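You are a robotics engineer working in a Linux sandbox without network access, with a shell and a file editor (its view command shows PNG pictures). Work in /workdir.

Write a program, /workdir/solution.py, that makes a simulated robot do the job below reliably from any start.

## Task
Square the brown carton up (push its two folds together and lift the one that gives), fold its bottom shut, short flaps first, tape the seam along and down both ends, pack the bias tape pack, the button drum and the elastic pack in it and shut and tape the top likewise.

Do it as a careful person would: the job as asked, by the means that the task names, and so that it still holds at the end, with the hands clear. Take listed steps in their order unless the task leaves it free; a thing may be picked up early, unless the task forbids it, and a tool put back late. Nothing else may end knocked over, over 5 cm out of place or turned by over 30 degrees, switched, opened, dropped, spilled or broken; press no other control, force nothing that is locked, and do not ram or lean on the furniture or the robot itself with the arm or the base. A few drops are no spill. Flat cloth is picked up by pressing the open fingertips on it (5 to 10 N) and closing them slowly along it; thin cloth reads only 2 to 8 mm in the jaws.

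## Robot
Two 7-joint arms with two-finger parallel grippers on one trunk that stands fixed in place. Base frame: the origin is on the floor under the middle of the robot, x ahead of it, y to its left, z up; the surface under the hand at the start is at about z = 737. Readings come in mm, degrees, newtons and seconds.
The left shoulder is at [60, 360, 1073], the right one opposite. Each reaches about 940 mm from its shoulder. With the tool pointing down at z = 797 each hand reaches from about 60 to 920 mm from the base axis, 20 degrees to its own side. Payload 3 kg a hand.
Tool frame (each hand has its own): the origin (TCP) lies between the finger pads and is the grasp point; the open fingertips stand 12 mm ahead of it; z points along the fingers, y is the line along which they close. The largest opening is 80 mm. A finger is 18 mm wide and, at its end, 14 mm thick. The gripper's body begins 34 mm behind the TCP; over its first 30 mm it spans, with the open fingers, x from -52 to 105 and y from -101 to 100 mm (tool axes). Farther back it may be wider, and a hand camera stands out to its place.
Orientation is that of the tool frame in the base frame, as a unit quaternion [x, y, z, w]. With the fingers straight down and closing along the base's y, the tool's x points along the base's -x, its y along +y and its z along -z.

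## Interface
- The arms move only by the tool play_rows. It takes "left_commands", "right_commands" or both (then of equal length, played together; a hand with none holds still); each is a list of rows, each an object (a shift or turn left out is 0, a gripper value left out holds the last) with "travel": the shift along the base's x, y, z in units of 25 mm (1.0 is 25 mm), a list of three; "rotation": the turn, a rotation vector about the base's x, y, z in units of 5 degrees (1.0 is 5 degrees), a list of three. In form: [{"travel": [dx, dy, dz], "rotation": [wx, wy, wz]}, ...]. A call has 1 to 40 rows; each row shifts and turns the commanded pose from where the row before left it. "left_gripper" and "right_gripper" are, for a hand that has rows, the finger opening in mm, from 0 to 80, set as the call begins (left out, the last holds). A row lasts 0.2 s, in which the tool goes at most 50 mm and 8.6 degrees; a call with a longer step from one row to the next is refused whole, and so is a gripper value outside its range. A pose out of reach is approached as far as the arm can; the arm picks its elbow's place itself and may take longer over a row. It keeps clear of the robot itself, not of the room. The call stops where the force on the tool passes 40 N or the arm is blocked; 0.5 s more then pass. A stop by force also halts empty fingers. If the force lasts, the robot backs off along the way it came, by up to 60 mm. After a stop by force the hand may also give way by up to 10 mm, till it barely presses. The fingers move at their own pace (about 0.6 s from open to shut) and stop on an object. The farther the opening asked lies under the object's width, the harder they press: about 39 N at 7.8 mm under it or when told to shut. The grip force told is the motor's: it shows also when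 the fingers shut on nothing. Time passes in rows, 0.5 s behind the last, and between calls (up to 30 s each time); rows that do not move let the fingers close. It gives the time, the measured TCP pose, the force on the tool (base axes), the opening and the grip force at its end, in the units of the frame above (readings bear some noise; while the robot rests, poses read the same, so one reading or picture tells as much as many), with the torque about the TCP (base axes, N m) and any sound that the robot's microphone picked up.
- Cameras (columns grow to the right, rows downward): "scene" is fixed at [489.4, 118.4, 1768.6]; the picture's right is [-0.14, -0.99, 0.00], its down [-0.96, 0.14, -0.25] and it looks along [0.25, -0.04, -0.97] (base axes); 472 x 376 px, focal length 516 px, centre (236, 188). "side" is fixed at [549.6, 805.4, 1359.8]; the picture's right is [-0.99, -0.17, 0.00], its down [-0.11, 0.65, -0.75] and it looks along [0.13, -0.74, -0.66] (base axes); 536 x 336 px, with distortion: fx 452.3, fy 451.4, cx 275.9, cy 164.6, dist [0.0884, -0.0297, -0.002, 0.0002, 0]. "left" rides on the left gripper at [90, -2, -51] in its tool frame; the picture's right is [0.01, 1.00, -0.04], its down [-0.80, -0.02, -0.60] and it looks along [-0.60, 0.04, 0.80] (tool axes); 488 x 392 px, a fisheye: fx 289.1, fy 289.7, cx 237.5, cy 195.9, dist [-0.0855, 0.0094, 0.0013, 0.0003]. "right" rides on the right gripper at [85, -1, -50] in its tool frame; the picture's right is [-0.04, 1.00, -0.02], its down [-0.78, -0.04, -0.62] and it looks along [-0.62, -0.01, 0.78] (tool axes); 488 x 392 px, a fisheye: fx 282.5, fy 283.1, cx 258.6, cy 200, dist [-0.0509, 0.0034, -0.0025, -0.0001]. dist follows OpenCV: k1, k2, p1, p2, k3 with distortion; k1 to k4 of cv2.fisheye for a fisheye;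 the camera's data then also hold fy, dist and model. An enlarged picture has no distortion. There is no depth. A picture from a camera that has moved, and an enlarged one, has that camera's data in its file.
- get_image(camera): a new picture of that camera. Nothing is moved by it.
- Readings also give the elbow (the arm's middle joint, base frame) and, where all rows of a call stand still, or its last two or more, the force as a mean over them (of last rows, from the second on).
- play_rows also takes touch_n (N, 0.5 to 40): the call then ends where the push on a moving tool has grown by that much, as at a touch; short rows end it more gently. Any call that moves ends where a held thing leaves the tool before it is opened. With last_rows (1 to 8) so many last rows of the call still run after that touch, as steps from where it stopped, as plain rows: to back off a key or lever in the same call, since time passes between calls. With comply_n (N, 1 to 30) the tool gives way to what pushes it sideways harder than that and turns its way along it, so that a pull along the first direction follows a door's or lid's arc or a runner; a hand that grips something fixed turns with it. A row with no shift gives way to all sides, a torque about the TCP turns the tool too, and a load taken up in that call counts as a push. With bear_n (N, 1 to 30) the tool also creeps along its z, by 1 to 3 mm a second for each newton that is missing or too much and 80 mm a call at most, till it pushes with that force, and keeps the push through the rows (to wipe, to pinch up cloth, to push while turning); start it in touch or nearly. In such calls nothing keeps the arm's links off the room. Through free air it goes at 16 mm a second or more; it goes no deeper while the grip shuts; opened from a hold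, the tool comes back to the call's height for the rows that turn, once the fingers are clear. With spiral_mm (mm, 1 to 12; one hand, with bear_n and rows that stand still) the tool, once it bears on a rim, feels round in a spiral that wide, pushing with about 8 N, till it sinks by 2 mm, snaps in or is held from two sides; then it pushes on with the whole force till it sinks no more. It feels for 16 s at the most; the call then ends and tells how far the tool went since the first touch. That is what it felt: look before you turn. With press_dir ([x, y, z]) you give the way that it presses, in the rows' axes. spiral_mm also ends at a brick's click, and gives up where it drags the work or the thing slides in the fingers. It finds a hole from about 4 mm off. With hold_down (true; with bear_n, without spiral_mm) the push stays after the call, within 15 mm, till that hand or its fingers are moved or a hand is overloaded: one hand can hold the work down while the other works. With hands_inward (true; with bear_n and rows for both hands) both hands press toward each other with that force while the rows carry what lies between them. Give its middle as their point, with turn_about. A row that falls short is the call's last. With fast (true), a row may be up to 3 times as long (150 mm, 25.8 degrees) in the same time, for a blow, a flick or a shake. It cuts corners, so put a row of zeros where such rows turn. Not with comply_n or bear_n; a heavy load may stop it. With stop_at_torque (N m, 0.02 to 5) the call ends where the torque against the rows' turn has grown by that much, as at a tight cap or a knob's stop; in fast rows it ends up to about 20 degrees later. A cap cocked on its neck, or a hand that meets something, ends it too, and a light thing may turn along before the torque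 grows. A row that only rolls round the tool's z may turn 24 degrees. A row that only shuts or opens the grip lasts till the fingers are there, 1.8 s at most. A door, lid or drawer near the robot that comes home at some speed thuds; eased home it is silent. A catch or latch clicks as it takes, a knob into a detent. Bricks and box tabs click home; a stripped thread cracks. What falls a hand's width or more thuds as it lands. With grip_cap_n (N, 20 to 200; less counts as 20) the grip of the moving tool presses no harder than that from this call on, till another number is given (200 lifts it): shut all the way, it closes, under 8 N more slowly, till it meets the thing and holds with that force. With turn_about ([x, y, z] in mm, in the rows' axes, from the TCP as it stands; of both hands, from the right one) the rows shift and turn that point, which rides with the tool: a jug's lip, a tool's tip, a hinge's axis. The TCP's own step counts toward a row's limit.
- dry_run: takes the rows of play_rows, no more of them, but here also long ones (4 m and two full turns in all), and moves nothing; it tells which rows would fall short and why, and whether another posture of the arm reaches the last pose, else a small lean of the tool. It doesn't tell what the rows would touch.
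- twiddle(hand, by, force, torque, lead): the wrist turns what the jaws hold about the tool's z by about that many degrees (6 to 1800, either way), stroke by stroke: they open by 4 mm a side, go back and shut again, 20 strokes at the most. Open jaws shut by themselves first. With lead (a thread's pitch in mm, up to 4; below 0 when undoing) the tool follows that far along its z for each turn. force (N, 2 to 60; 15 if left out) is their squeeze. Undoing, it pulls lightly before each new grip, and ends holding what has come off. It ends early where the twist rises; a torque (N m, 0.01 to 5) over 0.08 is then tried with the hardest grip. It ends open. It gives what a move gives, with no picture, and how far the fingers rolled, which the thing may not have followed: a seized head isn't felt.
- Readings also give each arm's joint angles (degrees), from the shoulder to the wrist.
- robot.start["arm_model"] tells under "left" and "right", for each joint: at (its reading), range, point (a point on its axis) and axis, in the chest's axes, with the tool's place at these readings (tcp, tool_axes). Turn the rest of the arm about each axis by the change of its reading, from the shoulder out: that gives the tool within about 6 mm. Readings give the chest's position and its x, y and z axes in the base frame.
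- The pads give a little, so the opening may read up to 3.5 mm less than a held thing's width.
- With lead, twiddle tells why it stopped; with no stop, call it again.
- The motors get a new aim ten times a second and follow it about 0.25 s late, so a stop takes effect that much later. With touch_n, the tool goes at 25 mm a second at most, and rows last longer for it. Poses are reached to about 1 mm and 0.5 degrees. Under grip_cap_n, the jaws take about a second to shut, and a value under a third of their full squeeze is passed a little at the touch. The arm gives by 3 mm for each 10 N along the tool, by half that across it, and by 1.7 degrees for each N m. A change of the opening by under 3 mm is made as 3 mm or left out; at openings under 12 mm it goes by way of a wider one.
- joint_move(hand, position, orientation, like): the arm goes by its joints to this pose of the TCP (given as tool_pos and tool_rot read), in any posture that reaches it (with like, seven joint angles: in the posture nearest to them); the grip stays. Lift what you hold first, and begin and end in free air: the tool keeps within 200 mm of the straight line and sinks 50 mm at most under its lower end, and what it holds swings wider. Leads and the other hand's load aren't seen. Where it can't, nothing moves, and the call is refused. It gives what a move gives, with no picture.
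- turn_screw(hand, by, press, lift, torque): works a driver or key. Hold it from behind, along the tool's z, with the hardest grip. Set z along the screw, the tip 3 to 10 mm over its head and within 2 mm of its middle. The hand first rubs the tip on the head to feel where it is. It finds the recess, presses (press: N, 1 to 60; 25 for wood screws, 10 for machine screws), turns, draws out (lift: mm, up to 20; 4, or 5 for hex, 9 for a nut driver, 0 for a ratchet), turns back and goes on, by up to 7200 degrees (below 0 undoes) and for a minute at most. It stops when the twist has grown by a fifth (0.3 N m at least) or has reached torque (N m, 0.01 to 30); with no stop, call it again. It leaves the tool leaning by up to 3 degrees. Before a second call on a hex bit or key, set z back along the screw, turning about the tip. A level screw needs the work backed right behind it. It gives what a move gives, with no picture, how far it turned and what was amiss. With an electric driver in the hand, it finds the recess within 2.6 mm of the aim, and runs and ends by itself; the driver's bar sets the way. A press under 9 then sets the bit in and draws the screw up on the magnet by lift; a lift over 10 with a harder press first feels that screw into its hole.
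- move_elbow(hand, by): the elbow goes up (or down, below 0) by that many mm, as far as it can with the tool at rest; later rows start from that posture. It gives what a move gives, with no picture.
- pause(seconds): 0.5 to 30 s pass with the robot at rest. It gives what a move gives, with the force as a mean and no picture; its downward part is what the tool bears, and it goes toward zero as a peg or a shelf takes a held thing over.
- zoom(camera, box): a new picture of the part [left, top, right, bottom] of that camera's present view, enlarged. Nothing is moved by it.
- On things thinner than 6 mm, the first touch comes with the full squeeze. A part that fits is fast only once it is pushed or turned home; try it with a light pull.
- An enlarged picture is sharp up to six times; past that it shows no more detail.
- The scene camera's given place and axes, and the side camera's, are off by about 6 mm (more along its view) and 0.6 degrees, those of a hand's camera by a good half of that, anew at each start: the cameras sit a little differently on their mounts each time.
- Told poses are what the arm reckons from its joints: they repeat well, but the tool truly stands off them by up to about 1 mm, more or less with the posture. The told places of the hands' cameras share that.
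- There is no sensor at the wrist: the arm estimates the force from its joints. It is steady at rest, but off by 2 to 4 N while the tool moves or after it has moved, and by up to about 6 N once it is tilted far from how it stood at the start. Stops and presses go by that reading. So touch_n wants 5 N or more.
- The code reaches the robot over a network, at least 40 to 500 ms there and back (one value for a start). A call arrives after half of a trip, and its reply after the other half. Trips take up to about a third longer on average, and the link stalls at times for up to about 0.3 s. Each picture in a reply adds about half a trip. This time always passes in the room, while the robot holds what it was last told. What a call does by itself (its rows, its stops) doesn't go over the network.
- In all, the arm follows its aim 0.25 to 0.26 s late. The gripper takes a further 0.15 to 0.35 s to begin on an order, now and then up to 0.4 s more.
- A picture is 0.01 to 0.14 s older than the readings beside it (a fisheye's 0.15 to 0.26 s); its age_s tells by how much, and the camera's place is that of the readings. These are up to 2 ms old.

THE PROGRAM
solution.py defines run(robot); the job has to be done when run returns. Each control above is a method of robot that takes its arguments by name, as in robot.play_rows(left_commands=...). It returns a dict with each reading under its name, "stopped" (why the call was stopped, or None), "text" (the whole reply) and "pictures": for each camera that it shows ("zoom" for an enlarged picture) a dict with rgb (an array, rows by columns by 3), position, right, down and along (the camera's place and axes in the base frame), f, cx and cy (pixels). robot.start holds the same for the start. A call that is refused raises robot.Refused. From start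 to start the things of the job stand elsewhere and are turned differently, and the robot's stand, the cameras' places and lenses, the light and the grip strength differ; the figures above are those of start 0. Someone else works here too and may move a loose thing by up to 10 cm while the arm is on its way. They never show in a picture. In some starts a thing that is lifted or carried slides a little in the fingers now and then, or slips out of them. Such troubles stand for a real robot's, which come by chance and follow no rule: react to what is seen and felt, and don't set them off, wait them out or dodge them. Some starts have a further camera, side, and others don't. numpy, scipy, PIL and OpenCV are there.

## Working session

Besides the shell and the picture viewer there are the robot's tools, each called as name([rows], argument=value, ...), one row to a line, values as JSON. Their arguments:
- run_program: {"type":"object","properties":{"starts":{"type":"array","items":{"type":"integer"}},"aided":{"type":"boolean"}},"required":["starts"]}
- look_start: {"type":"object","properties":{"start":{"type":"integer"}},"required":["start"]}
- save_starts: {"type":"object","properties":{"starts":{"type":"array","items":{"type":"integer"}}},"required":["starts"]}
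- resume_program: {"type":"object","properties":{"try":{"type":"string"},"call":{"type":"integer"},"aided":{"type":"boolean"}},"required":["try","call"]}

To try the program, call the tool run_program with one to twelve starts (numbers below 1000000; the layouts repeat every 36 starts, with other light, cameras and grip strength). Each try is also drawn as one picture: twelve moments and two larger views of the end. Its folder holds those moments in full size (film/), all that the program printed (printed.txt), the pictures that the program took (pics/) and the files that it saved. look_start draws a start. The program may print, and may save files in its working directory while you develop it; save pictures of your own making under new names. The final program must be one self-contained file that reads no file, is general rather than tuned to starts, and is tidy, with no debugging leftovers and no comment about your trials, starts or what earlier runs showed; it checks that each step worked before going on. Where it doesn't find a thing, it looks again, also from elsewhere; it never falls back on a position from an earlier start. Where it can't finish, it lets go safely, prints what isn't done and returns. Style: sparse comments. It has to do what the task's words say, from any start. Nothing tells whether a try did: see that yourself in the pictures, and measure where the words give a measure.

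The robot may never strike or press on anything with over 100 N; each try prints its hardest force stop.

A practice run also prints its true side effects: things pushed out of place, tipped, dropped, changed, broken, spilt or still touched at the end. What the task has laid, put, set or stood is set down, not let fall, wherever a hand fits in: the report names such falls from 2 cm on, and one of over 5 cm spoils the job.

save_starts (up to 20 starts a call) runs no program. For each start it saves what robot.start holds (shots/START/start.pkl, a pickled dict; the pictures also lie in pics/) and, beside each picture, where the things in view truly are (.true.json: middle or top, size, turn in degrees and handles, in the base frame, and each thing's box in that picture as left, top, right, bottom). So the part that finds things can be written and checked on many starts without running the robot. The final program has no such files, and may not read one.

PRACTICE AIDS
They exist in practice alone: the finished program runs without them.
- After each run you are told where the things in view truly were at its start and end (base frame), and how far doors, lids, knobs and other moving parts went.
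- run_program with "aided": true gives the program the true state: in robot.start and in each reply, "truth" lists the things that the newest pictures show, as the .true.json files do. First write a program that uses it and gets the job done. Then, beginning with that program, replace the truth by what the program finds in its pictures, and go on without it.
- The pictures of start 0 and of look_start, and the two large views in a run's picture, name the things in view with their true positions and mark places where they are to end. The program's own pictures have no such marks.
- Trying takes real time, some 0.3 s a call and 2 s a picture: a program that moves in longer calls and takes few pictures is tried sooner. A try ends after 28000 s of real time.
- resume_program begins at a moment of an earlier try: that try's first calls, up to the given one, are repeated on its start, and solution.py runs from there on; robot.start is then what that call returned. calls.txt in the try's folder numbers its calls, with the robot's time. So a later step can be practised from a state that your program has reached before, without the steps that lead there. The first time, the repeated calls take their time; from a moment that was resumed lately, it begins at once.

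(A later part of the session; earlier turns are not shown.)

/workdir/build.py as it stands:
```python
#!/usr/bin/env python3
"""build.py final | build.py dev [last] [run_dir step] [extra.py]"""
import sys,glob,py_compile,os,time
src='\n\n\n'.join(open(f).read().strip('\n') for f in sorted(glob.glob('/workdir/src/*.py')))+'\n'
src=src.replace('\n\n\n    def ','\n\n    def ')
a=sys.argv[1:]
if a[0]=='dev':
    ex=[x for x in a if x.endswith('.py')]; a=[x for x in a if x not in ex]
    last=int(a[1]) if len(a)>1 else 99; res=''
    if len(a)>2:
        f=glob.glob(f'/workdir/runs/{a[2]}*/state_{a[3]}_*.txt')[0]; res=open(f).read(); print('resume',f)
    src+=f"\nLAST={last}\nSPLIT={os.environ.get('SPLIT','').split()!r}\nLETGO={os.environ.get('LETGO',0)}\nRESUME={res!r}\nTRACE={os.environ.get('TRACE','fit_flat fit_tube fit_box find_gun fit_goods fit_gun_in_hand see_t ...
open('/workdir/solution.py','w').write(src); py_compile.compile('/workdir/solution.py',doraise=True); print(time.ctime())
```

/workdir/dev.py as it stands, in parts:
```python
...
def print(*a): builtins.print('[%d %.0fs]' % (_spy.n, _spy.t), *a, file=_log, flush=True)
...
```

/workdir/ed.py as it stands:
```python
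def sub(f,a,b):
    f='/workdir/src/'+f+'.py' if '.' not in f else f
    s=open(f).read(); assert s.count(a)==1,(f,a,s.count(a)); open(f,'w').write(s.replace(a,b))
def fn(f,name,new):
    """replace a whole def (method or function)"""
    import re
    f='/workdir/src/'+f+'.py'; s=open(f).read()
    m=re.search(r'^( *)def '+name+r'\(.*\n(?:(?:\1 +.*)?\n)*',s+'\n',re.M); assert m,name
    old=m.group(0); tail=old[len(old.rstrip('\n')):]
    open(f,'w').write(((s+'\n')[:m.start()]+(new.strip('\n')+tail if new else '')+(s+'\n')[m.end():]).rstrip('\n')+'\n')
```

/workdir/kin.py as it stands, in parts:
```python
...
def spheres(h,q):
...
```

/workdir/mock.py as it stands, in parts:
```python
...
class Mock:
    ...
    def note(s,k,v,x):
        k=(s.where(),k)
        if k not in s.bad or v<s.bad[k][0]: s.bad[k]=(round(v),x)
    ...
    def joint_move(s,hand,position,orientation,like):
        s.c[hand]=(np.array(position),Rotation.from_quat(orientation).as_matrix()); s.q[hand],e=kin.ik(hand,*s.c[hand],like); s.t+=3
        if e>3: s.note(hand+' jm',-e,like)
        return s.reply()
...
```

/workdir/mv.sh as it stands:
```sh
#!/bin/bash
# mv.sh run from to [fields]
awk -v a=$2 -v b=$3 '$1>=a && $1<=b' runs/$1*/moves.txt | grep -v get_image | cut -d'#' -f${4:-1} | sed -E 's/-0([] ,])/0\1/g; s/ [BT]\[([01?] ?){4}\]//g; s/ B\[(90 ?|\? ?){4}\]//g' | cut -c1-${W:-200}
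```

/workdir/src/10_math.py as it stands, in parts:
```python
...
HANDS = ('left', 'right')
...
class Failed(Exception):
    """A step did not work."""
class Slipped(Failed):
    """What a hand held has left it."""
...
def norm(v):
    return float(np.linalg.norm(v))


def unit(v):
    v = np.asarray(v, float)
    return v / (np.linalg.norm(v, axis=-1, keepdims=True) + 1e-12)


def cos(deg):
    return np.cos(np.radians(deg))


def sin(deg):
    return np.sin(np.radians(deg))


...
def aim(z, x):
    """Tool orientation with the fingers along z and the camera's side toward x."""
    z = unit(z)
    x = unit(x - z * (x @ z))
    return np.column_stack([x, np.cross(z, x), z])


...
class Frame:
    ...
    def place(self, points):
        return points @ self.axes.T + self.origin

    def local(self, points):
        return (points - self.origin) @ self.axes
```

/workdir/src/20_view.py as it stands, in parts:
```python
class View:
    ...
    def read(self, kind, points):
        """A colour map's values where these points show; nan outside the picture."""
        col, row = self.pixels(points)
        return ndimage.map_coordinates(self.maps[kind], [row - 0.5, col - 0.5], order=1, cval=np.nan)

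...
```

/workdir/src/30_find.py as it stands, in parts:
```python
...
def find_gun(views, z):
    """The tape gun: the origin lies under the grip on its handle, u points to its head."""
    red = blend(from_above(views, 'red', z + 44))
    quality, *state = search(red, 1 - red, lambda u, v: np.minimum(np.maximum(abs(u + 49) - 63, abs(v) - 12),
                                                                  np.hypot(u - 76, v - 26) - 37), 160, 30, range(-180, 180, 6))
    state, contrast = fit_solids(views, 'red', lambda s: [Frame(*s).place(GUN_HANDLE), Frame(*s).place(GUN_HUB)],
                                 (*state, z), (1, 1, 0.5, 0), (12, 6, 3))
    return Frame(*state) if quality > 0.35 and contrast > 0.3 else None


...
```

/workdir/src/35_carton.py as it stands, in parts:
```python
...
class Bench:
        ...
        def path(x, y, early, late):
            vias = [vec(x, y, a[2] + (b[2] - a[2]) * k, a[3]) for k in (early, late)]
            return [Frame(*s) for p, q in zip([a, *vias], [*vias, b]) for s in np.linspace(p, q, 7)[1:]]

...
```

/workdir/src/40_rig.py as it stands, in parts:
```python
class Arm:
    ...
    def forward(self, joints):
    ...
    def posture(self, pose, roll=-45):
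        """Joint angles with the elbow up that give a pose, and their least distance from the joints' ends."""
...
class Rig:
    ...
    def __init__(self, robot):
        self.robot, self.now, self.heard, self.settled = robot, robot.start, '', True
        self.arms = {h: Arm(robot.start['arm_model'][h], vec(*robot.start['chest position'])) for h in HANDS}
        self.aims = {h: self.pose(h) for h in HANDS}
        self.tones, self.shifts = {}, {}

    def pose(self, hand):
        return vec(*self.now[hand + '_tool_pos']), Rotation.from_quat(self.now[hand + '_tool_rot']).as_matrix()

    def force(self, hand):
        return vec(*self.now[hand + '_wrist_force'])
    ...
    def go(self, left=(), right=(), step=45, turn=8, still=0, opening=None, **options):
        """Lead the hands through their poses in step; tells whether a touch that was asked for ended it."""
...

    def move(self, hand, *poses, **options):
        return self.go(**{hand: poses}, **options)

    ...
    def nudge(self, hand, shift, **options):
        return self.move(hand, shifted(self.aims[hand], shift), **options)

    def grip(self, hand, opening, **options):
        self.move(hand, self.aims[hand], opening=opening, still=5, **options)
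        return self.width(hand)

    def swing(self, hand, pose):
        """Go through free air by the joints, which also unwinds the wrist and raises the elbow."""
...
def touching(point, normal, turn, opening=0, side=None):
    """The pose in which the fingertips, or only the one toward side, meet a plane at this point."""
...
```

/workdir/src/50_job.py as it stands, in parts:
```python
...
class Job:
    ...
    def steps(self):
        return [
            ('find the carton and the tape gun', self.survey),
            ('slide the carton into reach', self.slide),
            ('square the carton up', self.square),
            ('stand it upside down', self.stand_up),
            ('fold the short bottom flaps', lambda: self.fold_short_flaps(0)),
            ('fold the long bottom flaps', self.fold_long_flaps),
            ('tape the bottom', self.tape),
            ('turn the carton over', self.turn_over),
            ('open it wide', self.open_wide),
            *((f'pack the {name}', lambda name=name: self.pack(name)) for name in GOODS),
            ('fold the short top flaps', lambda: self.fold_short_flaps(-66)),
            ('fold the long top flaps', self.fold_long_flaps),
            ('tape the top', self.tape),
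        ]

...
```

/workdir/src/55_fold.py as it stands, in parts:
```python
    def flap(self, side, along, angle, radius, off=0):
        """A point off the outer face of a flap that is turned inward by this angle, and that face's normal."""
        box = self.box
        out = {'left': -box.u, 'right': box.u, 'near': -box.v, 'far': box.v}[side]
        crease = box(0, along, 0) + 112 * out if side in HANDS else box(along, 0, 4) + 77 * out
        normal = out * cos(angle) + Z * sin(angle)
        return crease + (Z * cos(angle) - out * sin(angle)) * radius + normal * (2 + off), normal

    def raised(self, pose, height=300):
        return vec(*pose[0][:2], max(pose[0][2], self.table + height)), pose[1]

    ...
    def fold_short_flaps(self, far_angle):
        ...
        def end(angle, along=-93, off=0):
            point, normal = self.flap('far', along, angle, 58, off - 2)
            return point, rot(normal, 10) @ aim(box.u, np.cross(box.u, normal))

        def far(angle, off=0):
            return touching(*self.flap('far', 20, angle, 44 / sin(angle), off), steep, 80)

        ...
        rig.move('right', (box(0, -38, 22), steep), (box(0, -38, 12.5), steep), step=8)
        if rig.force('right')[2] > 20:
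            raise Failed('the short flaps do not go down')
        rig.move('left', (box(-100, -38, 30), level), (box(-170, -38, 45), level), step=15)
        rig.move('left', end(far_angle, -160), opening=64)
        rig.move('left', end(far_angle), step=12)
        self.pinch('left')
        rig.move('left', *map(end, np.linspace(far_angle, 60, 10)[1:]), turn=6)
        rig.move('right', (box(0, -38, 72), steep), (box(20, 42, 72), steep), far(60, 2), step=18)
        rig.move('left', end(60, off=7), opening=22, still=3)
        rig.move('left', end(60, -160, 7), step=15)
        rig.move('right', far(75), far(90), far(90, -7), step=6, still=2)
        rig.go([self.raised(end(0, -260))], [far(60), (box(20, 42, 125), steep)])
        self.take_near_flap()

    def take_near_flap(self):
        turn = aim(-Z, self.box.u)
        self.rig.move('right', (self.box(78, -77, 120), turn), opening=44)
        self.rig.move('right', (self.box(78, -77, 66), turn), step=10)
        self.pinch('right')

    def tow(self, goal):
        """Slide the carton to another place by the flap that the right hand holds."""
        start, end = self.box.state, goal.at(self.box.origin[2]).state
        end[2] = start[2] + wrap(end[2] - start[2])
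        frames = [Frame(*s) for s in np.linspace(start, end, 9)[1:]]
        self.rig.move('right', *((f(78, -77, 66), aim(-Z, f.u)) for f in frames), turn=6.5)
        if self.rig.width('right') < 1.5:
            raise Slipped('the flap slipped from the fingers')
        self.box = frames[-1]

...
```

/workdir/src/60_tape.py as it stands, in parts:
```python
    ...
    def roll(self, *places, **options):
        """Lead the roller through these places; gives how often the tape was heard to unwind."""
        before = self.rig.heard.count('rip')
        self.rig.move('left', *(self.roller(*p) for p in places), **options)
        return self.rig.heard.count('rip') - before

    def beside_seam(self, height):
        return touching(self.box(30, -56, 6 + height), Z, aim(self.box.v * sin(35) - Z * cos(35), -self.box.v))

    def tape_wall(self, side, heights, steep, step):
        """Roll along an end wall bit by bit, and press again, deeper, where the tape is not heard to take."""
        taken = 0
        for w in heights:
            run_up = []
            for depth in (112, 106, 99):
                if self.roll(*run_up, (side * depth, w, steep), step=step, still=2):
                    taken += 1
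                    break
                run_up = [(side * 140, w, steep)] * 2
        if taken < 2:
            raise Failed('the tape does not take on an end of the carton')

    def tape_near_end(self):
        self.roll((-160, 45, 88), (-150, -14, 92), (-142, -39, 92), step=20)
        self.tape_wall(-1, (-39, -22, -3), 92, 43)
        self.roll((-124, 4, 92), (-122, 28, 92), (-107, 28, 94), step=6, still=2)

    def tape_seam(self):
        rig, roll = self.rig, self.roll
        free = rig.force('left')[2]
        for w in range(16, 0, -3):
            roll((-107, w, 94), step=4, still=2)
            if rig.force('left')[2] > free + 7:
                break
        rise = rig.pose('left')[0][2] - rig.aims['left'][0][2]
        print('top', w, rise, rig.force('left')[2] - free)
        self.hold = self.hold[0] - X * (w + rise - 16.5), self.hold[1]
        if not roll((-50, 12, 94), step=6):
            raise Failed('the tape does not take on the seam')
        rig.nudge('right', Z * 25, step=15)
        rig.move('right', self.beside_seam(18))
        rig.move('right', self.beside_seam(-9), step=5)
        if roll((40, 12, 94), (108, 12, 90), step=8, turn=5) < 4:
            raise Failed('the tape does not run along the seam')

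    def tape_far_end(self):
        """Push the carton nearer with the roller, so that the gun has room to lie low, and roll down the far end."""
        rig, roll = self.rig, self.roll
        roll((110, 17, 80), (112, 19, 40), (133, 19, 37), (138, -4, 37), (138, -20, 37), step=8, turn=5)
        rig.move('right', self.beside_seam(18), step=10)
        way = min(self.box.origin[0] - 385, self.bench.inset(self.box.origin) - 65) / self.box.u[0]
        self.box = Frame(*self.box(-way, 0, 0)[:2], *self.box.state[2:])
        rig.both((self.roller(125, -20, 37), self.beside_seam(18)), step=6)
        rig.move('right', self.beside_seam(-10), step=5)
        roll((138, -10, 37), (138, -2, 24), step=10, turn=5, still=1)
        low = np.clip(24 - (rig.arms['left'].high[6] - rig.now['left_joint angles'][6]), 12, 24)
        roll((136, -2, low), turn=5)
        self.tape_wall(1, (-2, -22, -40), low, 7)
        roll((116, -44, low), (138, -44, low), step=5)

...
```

View /workdir/m.png

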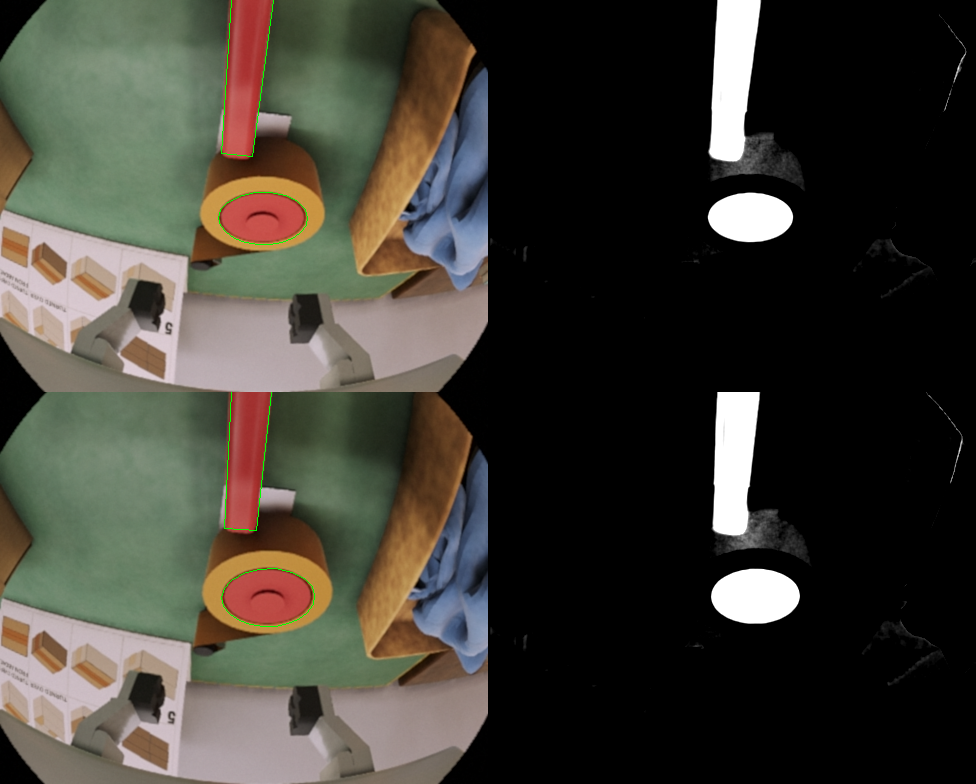

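```bash
cd /workdir && python3 - <<'E'
from ed import *
sub('30_find',"(*state, z), (1, 1, 0.5, 0), (12, 6, 3))","(*state, z), (1, 1, 0.5, 0), (24, 16, 10, 6, 3))")
sub('40_rig',"""                self.aims = {h: self.pose(h) for h in HANDS}
                if 'left the tool' in self.now['text']:
                    raise Slipped(self.now['stopped'])
                if 'touch_n' in options:
                    return True
                raise Failed(self.now['stopped'])
""","""                return self.after_stop({h: [self.aims[h]] for h in HANDS if h not in paths}, 'touch_n' in options)
""")
sub('40_rig',"""    def move(self, hand""","""    def after_stop(self, idle, feeling):
        \"\"\"A stop slackens both arms; a hand that only held something down takes up its pressure again.\"\"\"
        why, slipped = self.now['stopped'], 'left the tool' in self.now['text']
        self.aims = {h: self.pose(h) for h in HANDS}
        if (slipped or feeling) and any(norm(path[0][0] - self.aims[h][0]) > 2 for h, path in idle.items()):
            self.go(**idle, step=3)
        if slipped or not feeling:
            raise (Slipped if slipped else Failed)(why)
        return True

    def move(self, hand""")
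sub('55_fold',"self.flap('far', 20, angle, 44 / sin(angle), off)","self.flap('far', 70, angle, 44 / sin(angle), off)")
sub('55_fold',"(box(20, 42, 72), steep), far(60, 2)","(box(70, 42, 72), steep), far(60, 2)")
sub('55_fold',"""        rig.move('right', far(75), far(90), far(90, -7), step=6, still=2)
        rig.go([self.raised(end(0, -260))], [far(60), (box(20, 42, 125), steep)])
        self.take_near_flap()
""","""        rig.move('right', far(75), far(90), far(90, -6), step=6, still=2)
        rig.move('left', self.raised(end(0, -260)))
        if far_angle:
            self.press_far_flap()
        rig.move('right', (box(70, 36, 40), steep), (box(70, 42, 125), steep), step=20)
        self.take_near_flap()

    def press_far_flap(self):
        rig, box = self.rig, self.box

        def far(radius, off, along=-92):
            return touching(*self.flap('far', along, 90, radius, off), aim(-box.v * sin(35) - Z * cos(35), -box.u))

        rig.swing('left', self.raised(far(0, 0, -170)))
        rig.move('left', far(20, 95, -110), far(28, 78), opening=0)
        rig.move('left', far(45, -6), step=4)
""")
sub('55_fold','''    def tow(self, goal):
        """Slide the carton to another place by the flap that the right hand holds."""
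''','''    def tow(self, goal, hands=('right',)):
        """Slide the carton to another place by the flap that the right hand holds."""
''')
sub('55_fold',"""        self.rig.move('right', *((f(78, -77, 66), aim(-Z, f.u)) for f in frames), turn=6.5)
""","""        held = {h: (self.box.local(self.rig.aims[h][0]), self.box.axes.T @ self.rig.aims[h][1]) for h in hands}
        self.rig.go(**{h: [(f.place(pos), f.axes @ turn) for f in frames] for h, (pos, turn) in held.items()}, turn=6.5)
""")
fn('55_fold','fold_long_flaps','''
    def fold_long_flaps(self, far_held):
        """Turn the carton lengthwise and shut it; the right hand stays on the seam."""
        self.tow(self.tape_at, HANDS if far_held else ['right'])
        rig, box = self.rig, self.box
        aslant = unit(box.u - box.v)

        def near(angle, off=0):
            turn = aim(-aslant * sin(30) - Z * cos(30), aslant)
            return touching(*self.flap('near', 17, angle, 58 - angle / 9, off), turn, 80, -box.v)

        if not far_held:
            self.press_far_flap()
        rig.grip('right', 80)
        rig.move('right', near(0, 15))
        rig.move('right', *map(near, range(0, 81, 20)), near(90, -9), step=8)
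        if rig.pose('right')[0][2] > near(90, 6)[0][2]:
            raise Failed('the long flaps do not lie flat')
        rig.nudge('left', 40 * (box.v + Z), step=15)
''')
sub('50_job',"('fold the long bottom flaps', self.fold_long_flaps)","('fold the long bottom flaps', lambda: self.fold_long_flaps(False))")
sub('50_job',"('fold the long top flaps', self.fold_long_flaps)","('fold the long top flaps', lambda: self.fold_long_flaps(True))")
sub('60_tape',"def tape_wall(self, side, heights, steep, step)","def tape_wall(self, side, heights, depths, steep, step)")
sub('60_tape',"for depth in (112, 106, 99):","for depth in depths:")
sub('60_tape',"(-39, -22, -3), 92, 43)","(-39, -22, -3), (113, 106, 99), 92, 43)")
sub('60_tape',"""        self.tape_wall(1, (-2, -22, -40), low, 7)
        roll((116, -44, low), (138, -44, low), step=5)""","""        self.tape_wall(1, (0, -18, -37), (116, 112, 108), low, 7)
        roll((116, -42, low), (138, -42, low), step=5)""")
sub('60_tape',"roll((136, -2, low), turn=5)","roll((136, 0, low), turn=5)")
sub('60_tape',"""        rig.move('right', self.beside_seam(18))
        rig.move('right', self.beside_seam(-9), step=5)
        if roll((40, 12, 94), (108, 12, 90), step=8, turn=5) < 4:
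""","""        rig.move('right', self.beside_seam(14))
        rig.move('right', self.beside_seam(-6), step=3)
        if not all([roll((u, 12, steep), step=8, turn=5) for u, steep in ((5, 94), (55, 93), (105, 90))]):
""")
sub('60_tape',"rig.move('right', self.beside_seam(-10), step=5)","rig.move('right', self.beside_seam(-6), step=3)")
E
cat mock.py | head -60
```

```text
"""Kinematic dry run of the whole job with ideal vision. mock.py lay(x,y,yaw) fold(x,y) tape(x,y)"""
import sys,pickle,subprocess,types,glob,numpy as np
import kin
exec('\n\n'.join(open(f).read() for f in sorted(glob.glob('/workdir/src/*.py'))))
np.set_printoptions(precision=0,suppress=True,linewidth=200)
S=pickle.load(open('shots/0/start.pkl','rb'))
class Mock:
    class Refused(Exception): pass
    def __init__(s):
        s.start=S; s.q={h:np.array(S[h+'_joint angles']) for h in HANDS}; s.c={h:kin.fk(h,s.q[h])[:2] for h in HANDS}; s.w={h:80 for h in HANDS}; s.t=0; s.bad={}; s.n=0
    def reply(s,stop=None):
        r={'stopped':stop,'text':'heard: rip, rip, rip, rip, snap'}; s.t+=.8; s.n+=1
        for h in HANDS: r.update({h+'_tool_pos':s.c[h][0],h+'_tool_rot':Rotation.from_matrix(s.c[h][1]).as_quat(),h+'_wrist_force':Y*(15 if h=='left' else -15),h+'_grip_width':s.w[h],h+'_ft_torque':[0,0,0],h+'_joint angles':s.q[h]})
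        return r
    def where(s):
        f=sys._getframe(1); o=[]
        while f:
            if isinstance(f.f_locals.get('self'),Job): o.append('%s:%d'%(f.f_code.co_name,f.f_lineno))
            f=f.f_back
        return o[0] if not o[0].startswith(('travel','insist','roll','veer','squeeze')) else o[1]
    def note(s,k,v,x):
        k=(s.where(),k)
        if k not in s.bad or v<s.bad[k][0]: s.bad[k]=(round(v),x)
    def play_rows(s,**k):
        hs=[h for h in HANDS if h+'_commands' in k]; n=len(k[hs[0]+'_commands']); assert n<=40
        for h in hs:
            if h+'_gripper' in k: s.w[h]=k[h+'_gripper'] or {'pin':3.3,'fet':22,'pic':44}.get(s.where()[:3],0)
        for i in range(n):
            s.t+=.2
            for h in hs:
                r=k[h+'_commands'][i]; d=np.array(r['travel'])*25; w=np.array(r.get('rotation',[0,0,0]))*5.; assert norm(d)<=50 and norm(w)<=8.6
                s.c[h]=(s.c[h][0]+d,Rotation.from_rotvec(np.radians(w)).as_matrix()@s.c[h][1])
                if i%2 and i<n-1: continue
                s.q[h],e=kin.ik(h,*s.c[h],s.q[h],6); lo,hi=np.array(kin.AM[h]['range']).T; lo[3]=22; m=np.minimum(s.q[h]-lo,hi-s.q[h])
                if e>3: s.note(h+' reach',-e,s.q[h])
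                elif m.min()<8: s.note(h+' j%d'%(m.argmin()+1),m.min(),s.q[h])
            if i%3==0 or i==n-1:
                g=kin.gap(*(kin.spheres(h,s.q[h]) for h in HANDS))
                if g<3: s.note('gap',g,'')
        if s.where().startswith('feel'): h=hs[0]; s.c[h]=(vec(*s.c[h][0][:2],740+12.4+(10.5 if s.w[h]==0 else 0)),s.c[h][1]); return s.reply('touch')
        return s.reply()
    def joint_move(s,hand,position,orientation,like):
        s.c[hand]=(np.array(position),Rotation.from_quat(orientation).as_matrix()); s.q[hand],e=kin.ik(hand,*s.c[hand],like); s.t+=3
        if e>3: s.note(hand+' jm',-e,like)
        return s.reply()
    def pause(s,seconds): return s.reply()
def trial(lay,fold,tape,gun=(700,480,10),board=(700,-200)):
    m=Mock(); j=Job(m); G=globals(); j.rig.look=lambda c:None
    j.lay_at=j.flat=Frame(*lay,740); j.fold_at=Frame(*fold,-90,740); j.tape_at=Frame(*tape,14,740); j.turn_at=Frame(tape[0]-30,tape[1],10,740); j.gun=Frame(*gun,740)
    j.bench=object.__new__(Bench); j.bench.gaps=np.full(PLAN.shape[:2],99.); j.bench.edge=320; j.bench.slope=0
    G.update(fit_flat=lambda v,g:g,fit_tube=lambda v,g:(g,77),fit_box=lambda v,g,*a:(g,0),find_gun=lambda *a:j.gun,spot_goods=lambda *a:1,
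      fit_goods=lambda v,n,s:(Frame(board[0]+{'bi':0,'bu':-45,'el':45}[n[:2]],board[1]+{'bi':-45}.get(n[:2],45),40,751),1.05))
    if 'stubs' in G: stubs(j)
    j.overview()
    for name,step in j.steps()[1:]: step()
    print('##',lay,fold,tape,'t',round(m.t),'calls',m.n)
    for k,v in m.bad.items(): print('  ',*k,*v)
if __name__=='__main__':
    for a in eval(sys.argv[1]) if len(sys.argv)>1 else [((485,60,-90),(470,110),(560,110))]: trial(*a)
```

```bash
cd /workdir && sed -i "s/fit_goods=lambda v,n,s:/fit_goods=lambda v,n,s,t:/; s/40,751),1.05))/40,751),GOODS[n][1][0]))/" mock.py && python3 mock.py "[((485,60,-90),(490,100),(550,100)),((485,60,-90),(430,20),(540,20))]" | cut -c1-110; ./build.py dev 99 074_start43 12
```

```text
top 1 -1.3642420526593924e-12 0.0
heard 116 29
top 1 0.0 0.0
heard 116 29
## (485, 60, -90) (490, 100) (550, 100) t 729 calls 269
   tape_far_end:1063 left j7 4 [ 26.  48. -39.  80. 104. 101. 115.]
   tape_far_end:1067 left j7 7 [ 25.  50. -37.  80. 104. 100. 112.]
   tape_far_end:1071 left j7 2 [ 33.  36. -35. 109. 100. 101. 117.]
   tape_wall:1030 left j7 2 [ 33.  35. -35. 110. 100. 101. 117.]
   tape_far_end:1073 left j7 5 [ 29.  40. -31. 107. 101. 101. 114.]
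   fold_short_flaps:861 gap -30 
   take_near_flap:876 gap -16 
top 1 -1.3642420526593924e-12 0.0
heard 116 29
top 1 0.0 0.0
heard 116 29
## (485, 60, -90) (430, 20) (540, 20) t 733 calls 270
   tape_far_end:1063 left j7 3 [ 35.  47. -41.  82. 108.  95. 116.]
   tape_far_end:1067 left j7 7 [ 33.  50. -38.  82. 109.  95. 112.]
   tape_far_end:1069 left j7 7 [ 43.  32. -36. 110. 105.  92. 112.]
   tape_far_end:1071 left j7 1 [ 40.  35. -34. 108. 106.  94. 118.]
   tape_wall:1030 left j7 2 [ 40.  34. -33. 109. 106.  94. 117.]
   tape_far_end:1073 left j7 5 [ 35.  40. -29. 106. 106.  94. 114.]
   fold_short_flaps:861 gap -23 
   take_near_flap:876 gap -12 
   tape:1083 left j7 7 [ 25. -21. -10. 156. -29.  49. 112.]
resume /workdir/runs/074_start43/state_12_241.txt
Mon Jan  4 14:19:11 2027
```

```bash
cd /workdir && grep -n "def spheres" -A14 kin.py; sed -n '861p;876p' <(python3 -c "
import glob;print('\n\n'.join(open(f).read() for f in sorted(glob.glob('/workdir/src/*.py'))))")
```

```text
48:def spheres(h,q):
49-    P,R,ax,pt=fk(h,q); S=[]
50-    def cap(a,b,r,n=4):
51-        for t in np.linspace(0,1,n): S.append(np.r_[a+(b-a)*t,r])
52-    cap(pt[0]-ax[1]*75,pt[0]+ax[1]*75,70,3); cap(pt[0],pt[0]-Z*330,70)
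53-    cap(pt[0],pt[0]+(pt[2]-pt[0])*.8,62,5); cap(pt[3]-ax[3]*60,pt[3]+ax[3]*60,65,3)
54-    d=ax[4]*np.sign(ax[4]@(pt[4]-pt[3])); cap(pt[4]-d*320,pt[4]-d*200,62,3)
55-    for s in (-1,1): cap(pt[4]-d*180+s*ax[5]*40,pt[4]+s*ax[5]*80,48,4)
56-    cap(pt[4],P-R[:,2]*207,52,2); cap(P-R[:,2]*225,P-R[:,2]*140,48,3)
57-    for z in (-57,-90): cap(P+R@V(0,-82,z),P+R@V(0,82,z),24,6)
58-    S.append(np.r_[P+R@V(90,0,-68),25]); S.append(np.r_[P+R@V(-40,0,-65),22]); cap(P,P-R[:,2]*25,18,2)
59-    return np.array(S)
60-def gap(A,B): return (np.linalg.norm(A[:,None,:3]-B[None,:,:3],axis=2)-A[:,None,3]-B[None,:,3]).min()
61-def gunsph(P,R): 
62-    g=lambda x,y,r:np.r_[P+R@V(-(x+42),y+18,4),r]
        rig.move('right', (box(70, 36, 40), steep), (box(70, 42, 125), steep), step=20)
        self.rig.move('right', (self.box(78, -77, 120), turn), opening=44)
```

```bash
cd /workdir && python3 - <<'E'
import re
s=open('mock.py').read()
s=s.replace("if g<3: s.note('gap',g,'')","""if g<3:
                    A,B=(kin.spheres(h,s.q[h]) for h in HANDS); D=np.linalg.norm(A[:,None,:3]-B[None,:,:3],axis=2)-A[:,None,3]-B[None,:,3]; a,b=np.unravel_index(D.argmin(),D.shape); s.note('gap',g,'%d %s %d %s %s'%(a,A[a],b,B[b],s.q['left']))""")
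open('mock.py','w').write(s)
E
python3 mock.py "[((485,60,-90),(490,100),(550,100))]" | grep gap
```

```text
   fold_short_flaps:861 gap -30 21 [ 552.  133. 1086.   48.] 42 [ 532.  112. 1055.   24.] [ 13.  27.   4. 113.   8.  74. -78.]
   take_near_flap:876 gap -16 21 [ 552.  133. 1086.   48.] 42 [ 511.  111. 1054.   24.] [ 13.  27.   4. 113.   8.  74. -78.]
```

```bash
cd /workdir && python3 - <<'E'
from ed import *
sub('55_fold',"(box(70, 36, 40), steep), (box(70, 42, 125), steep), step=20)","(box(70, 36, 60), steep), (box(95, 36, 104), steep), step=20)")
sub('55_fold',"(self.box(78, -77, 120), turn), opening=44","(self.box(78, -77, 106), turn), opening=44")
sub('55_fold',"aim(-box.v * sin(35) - Z * cos(35), -box.u))","aim(box.u * 0.14 - box.v * sin(35) - Z * cos(35), -box.u))")
E
python3 mock.py "[((485,60,-90),(490,100),(550,100)),((485,60,-90),(430,20),(540,20)),((485,60,-90),(420,180),(540,160))]" | grep -v "tape_\|top\|heard"; ./build.py dev 99 074_start43 12
```

```text
## (485, 60, -90) (490, 100) (550, 100) t 728 calls 269
   tape:1077 left j4 6 [ 25. -37. -17. 168.  36.  31.  -3.]
## (485, 60, -90) (430, 20) (540, 20) t 732 calls 270
   tape:1077 left j4 6 [ 39. -34. -15. 168.  38.  20.   8.]
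   tape:1083 left j7 7 [ 25. -21. -10. 156. -29.  49. 112.]
## (485, 60, -90) (420, 180) (540, 160) t 728 calls 269
   press_far_flap:871 left j4 5 [ 26. -40.  -2. 169.  45.  29.   5.]
   tape:1077 left j4 6 [ 12. -40. -18. 168.  34.  39. -11.]
   pick:1160 right j7 7 [  23.   31.   -6.   91.   -1.   48. -202.]
resume /workdir/runs/074_start43/state_12_241.txt
Mon Jan  4 14:19:41 2027
```

resume_program(try="074_start43", call=241, aided=true)

```text
start 43: the program ran to its end; ended at 537 s after 7 calls; force stops 5, the hardest at 59 N; side effects: post carton back is still touched; post carton is still touched; post carton front bottom is still touched; picture: runs/075_start43/film.png
truly, at the start (base frame, mm): brown carton middle [715.0, 242.0, 738.0], turned -105.0 degrees; bias tape pack middle [730.0, -165.0, 763.0], turned 12.0 degrees; brown carton inside top [672.0, 253.0, 815.0], turned -105.0 degrees; button drum middle [716.0, -83.0, 763.0], turned -112.0 degrees; elastic pack middle [792.0, -106.0, 762.0], turned 138.0 degrees; brown carton left bottom flap middle [642.0, 297.0, 745.0], turned to 0.0 degrees (shut 90.0, open 0.0); brown carton front bottom flap middle [629.0, 264.0, 738.0], turned to 0.0 degrees (shut 90.0, open 0.0); brown carton back bottom flap middle [591.0, 120.0, 747.0], turned to 0.0 degrees (shut 90.0, open 0.0); order board middle [747.0, -138.0, 742.0], turned -112.0 degrees; brown carton left wall middle [724.0, 276.0, 745.0], turned to 2.0 degrees (shut 90.0, open 0.0); brown carton right bottom flap middle [586.0, 85.0, 741.0], turned to -0.0 degrees (shut 90.0, open 0.0); brown carton back wall middle [677.0, 97.0, 747.0], turned to 178.0 degrees (shut 90.0, open 0.0); small yellow t-shirt middle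 [775.0, -384.0, 789.0], its own corners (two of the hem, then the upper outer ends) [[777.0, -463.0, 759.0], [770.0, -391.0, 759.0], [874.0, -338.0, 759.0], [696.0, -437.0, 759.0]], the middle of its top edge [800.0, -301.0, 763.0], 21% lying open; brown carton right wall middle [668.0, 63.0, 741.0], turned to 2.0 degrees (shut 90.0, open 0.0); brown carton left top flap middle [806.0, 254.0, 745.0], turned to 0.0 degrees (shut 90.0, open 0.0)
truly, at the end (base frame, mm): brown carton middle [436.0, 60.0, 857.0], turned -4.0 degrees; bias tape pack middle [470.0, 132.0, 928.0], turned 0.0 degrees; brown carton inside top [440.0, 134.0, 905.0], turned -4.0 degrees; button drum middle [716.0, -83.0, 763.0], turned -112.0 degrees; elastic pack middle [792.0, -106.0, 762.0], turned 138.0 degrees; brown carton back wall middle [453.0, 212.0, 864.0], turned to 92.6 degrees (shut 90.0, open 0.0); brown carton back top flap middle [455.0, 216.0, 775.0], turned to 1.0 degrees (shut 90.0, open 0.0); brown carton back bottom flap middle [449.0, 172.0, 913.0], turned to 90.2 degrees (shut 90.0, open 0.0); brown carton front bottom flap middle [437.0, 95.0, 909.0], turned to 90.2 degrees (shut 90.0, open 0.0); brown carton front top flap middle [436.0, 44.0, 772.0], turned to -31.3 degrees (shut 90.0, open 0.0); brown carton right bottom flap middle [517.0, 130.0, 909.0], turned to 89.9 degrees (shut 90.0, open 0.0); brown carton left bottom flap middle [370.0, 138.0, 906.0], turned to 89.9 degrees (shut 90.0, open 0.0); brown carton left wall middle [333.0, 144.0, 858.0], turned to 87.4 degrees (shut 90.0, open 0.0); brown carton right wall middle [556.0, 128.0, 862.0], turned to 87.4 degrees (shut 90.0, open 0.0); brown carton left top flap middle [334.0, 148.0, 773.0], turned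 to -0.5 degrees (shut 90.0, open 0.0); order board middle [747.0, -138.0, 742.0], turned -112.0 degrees
truly, parts that move: brown carton left bottom flap turns from 90 (shut) to 0 (open) degrees: 0 at the start, 0 to 99.3 on the way, 89.9 at the end; brown carton front bottom flap turns from 90 (shut) to 0 (open) degrees: 0 at the start, 0 to 90.3 on the way, 90.2 at the end; brown carton back bottom flap turns from 90 (shut) to 0 (open) degrees: 0 at the start, -1.5 to 90.3 on the way, 90.2 at the end; brown carton left wall turns from 90 (shut) to 0 (open) degrees: 2 at the start, 2 to 91.9 on the way, 87.4 at the end; brown carton right bottom flap turns from 90 (shut) to 0 (open) degrees: -0 at the start, -0 to 90.2 on the way, 89.9 at the end; brown carton back wall turns from 90 (shut) to 0 (open) degrees: 178 at the start, 88.1 to 178 on the way, 92.6 at the end; brown carton right wall turns from 90 (shut) to 0 (open) degrees: 2 at the start, 2 to 91.9 on the way, 87.4 at the end; brown carton left top flap turns from 90 (shut) to 0 (open) degrees: 0 at the start, -1.4 to 0 on the way, -0.5 at the end
```

```bash
cd /workdir && cat > cmp.py <<'E'
import sys,glob
a,b=[[float(l.split()[1]) for l in open(glob.glob('runs/%s*/calls.txt'%r)[0])] for r in sys.argv[1:3]]
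W={int(l.split()[0]):l.split()[1] for l in open(glob.glob('runs/%s*/moves.txt'%sys.argv[1])[0])}
print(*['%d %s t%.0f %.1f/%.1f;'%(i+1,W.get(i+1),b[i],a[i]-a[i-1],b[i]-b[i-1]) for i in range(1,min(len(a),len(b))) if abs(a[i]-a[i-1]-b[i]+b[i-1])>0.6 and W.get(i)==W.get(i+1) or abs(a[i]-a[i-1]-b[i]+b[i-1])>1.5][:25])
E
python3 cmp.py 074_start43 075; python3 -c "
import cv2; cv2.imwrite('m.png',cv2.imread('runs/075_start43/film.png')[:600])"; ./mv.sh 074_start43 131 164 1 | sed -E 's/ B\[[^]]*\]//g'
```

```text
147 turn_over t345 3.3/0.4; 159 turn_over t376 2.6/1.8; 160 watch t378 4.1/1.9; 161 watch t382 4.3/3.7; 170 open_wide t395 8.4/1.5; 171 open_wide t396 2.2/1.4; 193 set_down t437 8.3/1.5; 195 set_down t441 3.4/2.6; 210 pick t467 3.0/4.5; 214 set_down t473 7.6/1.2; 231 pick t502 2.8/4.0; 243 fold_short_flaps t530 3.1/2.1; 246 fold_short_flaps t537 1.4/0.1; 247 fold_short_flaps t537 3.6/0.2; 248 fold_short_flaps t537 2.2/0.2;
131 tape L 665,128,1034 F1,-1,-6 w24 R 537,-127,1037 F1,3,2 w80 W88 box 452,64,863 y19 t90  
132 roll L 496,382,1028 F0,-1,-4 w22 R 538,-127,1037 F1,1,0 w80 W88 box 452,64,863 y19 t90  
133 return_gun L 761,518,919 F0,-2,-3 w22 R 537,-127,1037 F-1,0,0 w80 W88 box 452,64,863 y19 t90  
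134 return_gun L 762,518,794 F1,-1,-5 w22 R 537,-127,1037 F0,1,0 w80 W88 box 452,64,863 y19 t90  
135 return_gun L 761,518,770 F1,0,-2 w22 R 537,-127,1037 F1,2,0 w80 W88 box 452,64,863 y19 t90 stopped in row 10 (left hand): touch 
136 return_gun L 761,518,770 F1,0,0 w56 R 537,-127,1037 F1,2,0 w80 W88 box 452,64,863 y19 t90  
137 return_gun L 761,518,899 F1,0,0 w56 R 537,-127,1037 F0,2,0 w80 W88 box 452,64,863 y19 t90  
138 lift_hands L 761,517,1037 F0,-1,-1 w56 R 538,-127,1037 F1,1,0 w80 W88 box 452,64,863 y19 t90  
139 shove L 452,375,1039 F1,-1,-2 w80 R 312,24,955 F1,2,2 w80 W88 box 452,64,863 y19 t90  
140 shove L 452,375,1039 F1,-1,-1 w80 R 403,50,896 F2,1,0 w80 W88 box 532,87,863 y19 t90  
141 shove L 452,375,1039 F0,1,0 w80 R 403,50,1020 F-1,2,-1 w80 W88 box 532,87,863 y19 t90  
142 watch L 470,313,1037 F0,0,0 w80 R 403,50,1020 F0,1,1 w80 W88 box 532,87,863 y19 t90  
143 watch L 470,313,1037 F0,0,-1 w80 R 599,-139,1037 F1,2,0 w80 W88 box 532,87,863 y19 t90  
147 turn_over L 468,254,1037 F2,-2,0 w80 R 598,-139,1037 F1,1,1 w80 W88 box 532,87,863 y19 t90  
148 turn_over L 468,254,1036 F2,0,1 w80 R 595,-84,1037 F0,2,1 w80 W88 box 532,87,863 y19 t90  
149 turn_over L 450,171,872 F2,1,-1 w50 R 527,-33,871 F1,2,2 w50 W88 box 532,87,863 y19 t90  
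150 squeeze L 457,153,872 F-4,11,2 w50 R 523,-17,871 F5,-10,1 w50 W88 box 534,84,863 y20 t90  
151 turn_over L 540,194,909 F-1,10,2 w50 R 572,14,906 F3,-8,-1 w50 W87 box 547,102,862 y-87 t91  
152 turn_over L 541,194,896 F1,8,8 w49 R 572,14,896 F4,-11,7 w50 W87 box 547,102,852 y100 t90  
153 turn_over L 535,214,896 F1,0,-2 w50 R 574,-5,895 F0,2,0 w50 W87 box 546,100,850 y100 t87  
154 turn_over L 491,207,895 F2,0,-1 w50 R 530,-14,895 F1,1,2 w50 W87 box 546,100,850 y100 t87  
155 squeeze L 495,187,896 F-2,13,3 w49 R 529,6,896 F2,-11,5 w50 W87 box 548,105,850 y100 t88  
156 turn_over L 557,197,835 F-1,9,0 w50 R 592,17,835 F4,-7,2 w50 W88 box 530,99,797 y-171 t91  
157 turn_over L 559,197,821 F0,9,8 w50 R 594,16,822 F2,-13,14 w50 W88 box 530,99,789 y-171 t90  
158 turn_over L 555,213,820 F2,0,-1 w50 R 593,2,820 F-1,4,1 w50 W88 box 530,100,789 y-170 t90  
159 turn_over L 498,279,1030 F3,0,-1 w50 R 563,-80,1031 F0,0,0 w50 W88 box 530,100,789 y-170 t90  
160 watch L 489,332,1038 F0,0,-1 w50 R 563,-80,1031 F1,1,1 w50 W88 box 530,100,789 y-170 t90  
161 watch L 489,332,1037 F1,0,-2 w50 R 570,-132,1037 F2,2,0 w50 W88 box 530,100,789 y-170 t90  
```

View /workdir/m.png

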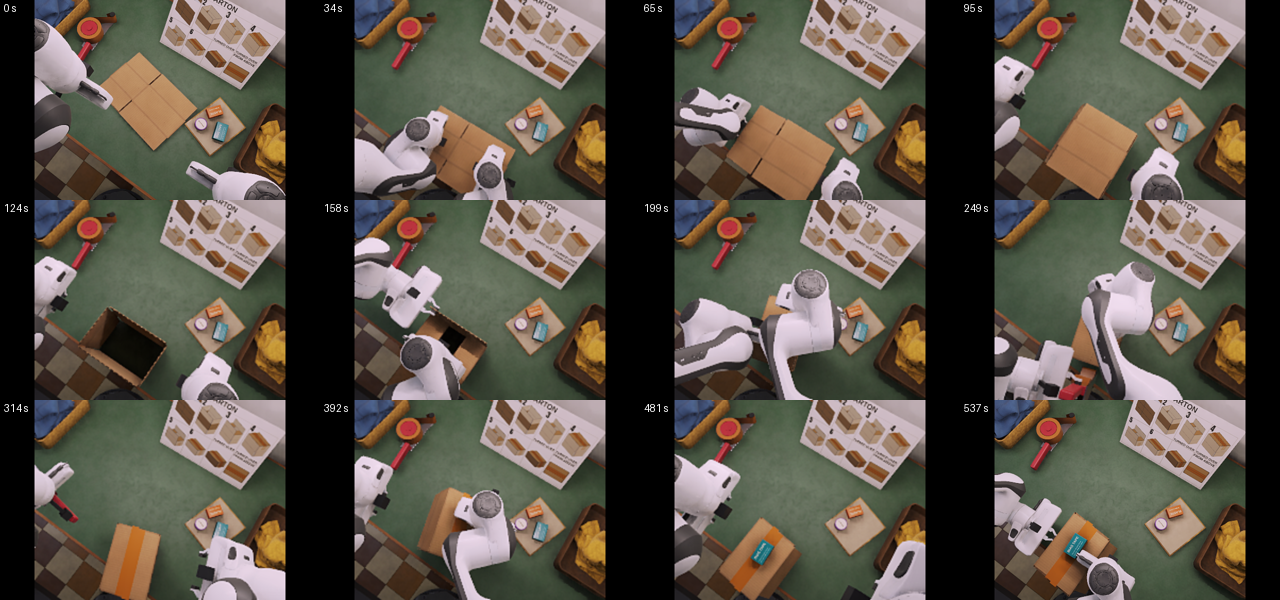

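```bash
cd /workdir && sed -n '141,150p' runs/075*/calls.txt; sed -n '141,150p' runs/074_start43/calls.txt; grep -h REFUSED runs/*/log.txt | cut -c1-250 | sort | uniq -c | sort -rn | head; ./mv.sh 074_start43 141 149 2; ./mv.sh 072_start37 134 146 1,2 | sed -E 's/ [BT]\[[^]]*\]//g'
```

```text
141 336.7 s play_rows
142 339.2 s joint_move
143 342.9 s joint_move
144 344.0 s pause
145 344.1 s get_image
146 344.3 s get_image
147 344.7 s joint_move
148 347.7 s joint_move
149 349.9 s play_rows
150 351.7 s play_rows
141 336.7 s play_rows
142 339.2 s joint_move
143 342.9 s joint_move
144 344.0 s pause
145 344.1 s get_image
146 344.3 s get_image
147 347.6 s joint_move
148 350.6 s joint_move
149 352.9 s play_rows
150 354.7 s play_rows
 -2,-34,0,162,-2,34,5 -20,3,71,125,-4,54,37 
 8,-21,-2,146,-1,55,-67 -20,3,71,125,-4,54,37 
 8,-21,-2,146,0,55,-67 20,8,3,114,0,59,-83 
 -8,-9,-5,158,95,86,-4 20,8,3,114,0,59,-83 
 -8,-9,-5,158,95,86,-4 6,28,1,106,79,100,9 
 -6,22,5,153,109,87,-31 11,42,3,112,82,92,-9 
134 shove L 461,376,1048 F-1,-1,1 w80 R 401,54,907 F1,-2,2 w80 W88 box 529,94,873 y16 t90  # -12,-33,12,160,1,36,18 -63,-31,113,128,40,47,10 
135 shove L 461,376,1048 F-2,-1,1 w80 R 401,54,1031 F2,-1,0 w80 W88 box 529,94,873 y16 t90  # -12,-33,12,160,1,36,18 -43,-23,89,123,27,60,18 
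136 watch L 477,312,1047 F-1,0,-1 w80 R 401,54,1031 F1,0,-2 w80 W88 box 529,94,873 y16 t90  # 8,-20,-1,144,0,57,-70 -44,-23,89,123,27,60,18 
137 watch L 477,313,1047 F-2,-1,0 w80 R 586,-144,1047 F1,-2,-1 w80 W88 box 529,94,873 y16 t90  # 8,-20,-1,144,0,57,-70 20,5,3,116,0,59,-81 
141 turn_over L 480,266,1047 F-1,-1,0 w80 R 586,-144,1047 F2,-2,0 w80 W88 box 529,94,873 y16 t90  # -14,-6,-2,153,90,90,-2 20,5,3,116,0,59,-81 
142 turn_over L 480,266,1047 F0,0,0 w80 R 580,-81,1048 F0,3,4 w80 W88 box 529,94,873 y16 t90  # -14,-6,-2,153,90,90,-2 7,23,0,114,84,96,8 
143 turn_over L 455,185,883 F-1,-1,0 w50 R 515,-25,882 F0,2,3 w50 W88 box 529,94,873 y16 t90  # -8,21,4,151,102,87,-27 13,37,2,118,88,89,-10 
144 squeeze L 461,167,883 F-5,9,1 w50 R 512,-7,882 F3,-9,4 w50 W88 box 530,93,873 y16 t90  # -6,22,5,150,105,86,-27 14,37,4,118,90,88,-10 
145 turn_over L 539,184,919 F-1,10,-1 w50 R 571,5,918 F2,-9,4 w50 W88 box 546,94,873 y161 t90  # -8,23,5,136,96,85,76 13,37,5,112,94,84,86 
146 turn_over L 540,183,908 F-3,8,7 w49 R 571,4,907 F0,-11,11 w52 W88 box 546,92,863 y128 t89  # -8,25,5,136,96,85,74 13,38,5,111,94,85,85 
```

```bash
cd /workdir && python3 - <<'E'
from ed import *
fn('40_rig','swing','''
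    def swing(self, hand, pose):
        """Go through free air by the joints, which also unwinds the wrist and raises the elbow."""
        arm = self.arms[hand]
        joints, _ = arm.posture(pose)
        for _ in range(3):
            try:
                self.now = self.robot.joint_move(hand=hand, position=pose[0].tolist(), like=joints.tolist(),
                                                 orientation=Rotation.from_matrix(pose[1]).as_quat().tolist())
            except self.robot.Refused:
                continue
            self.aims[hand], self.settled = self.pose(hand), False
            return self.after_stop({}, False) if self.now['stopped'] else None
        way = np.linspace(self.now[hand + '_joint angles'], joints, 9)[1:-1]
        places = np.linspace(self.aims[hand][0], pose[0], 9)[1:-1]
        return self.move(hand, *((place, arm.forward(q)[1]) for place, q in zip(places, way)), pose)
''')
E
./build.py dev 99 074_start43 11
```

```text
resume /workdir/runs/074_start43/state_11_220.txt
Mon Jan  4 14:33:41 2027
```

```bash
cd /workdir && ./build.py dev
```

```text
Mon Jan  4 14:33:47 2027
```

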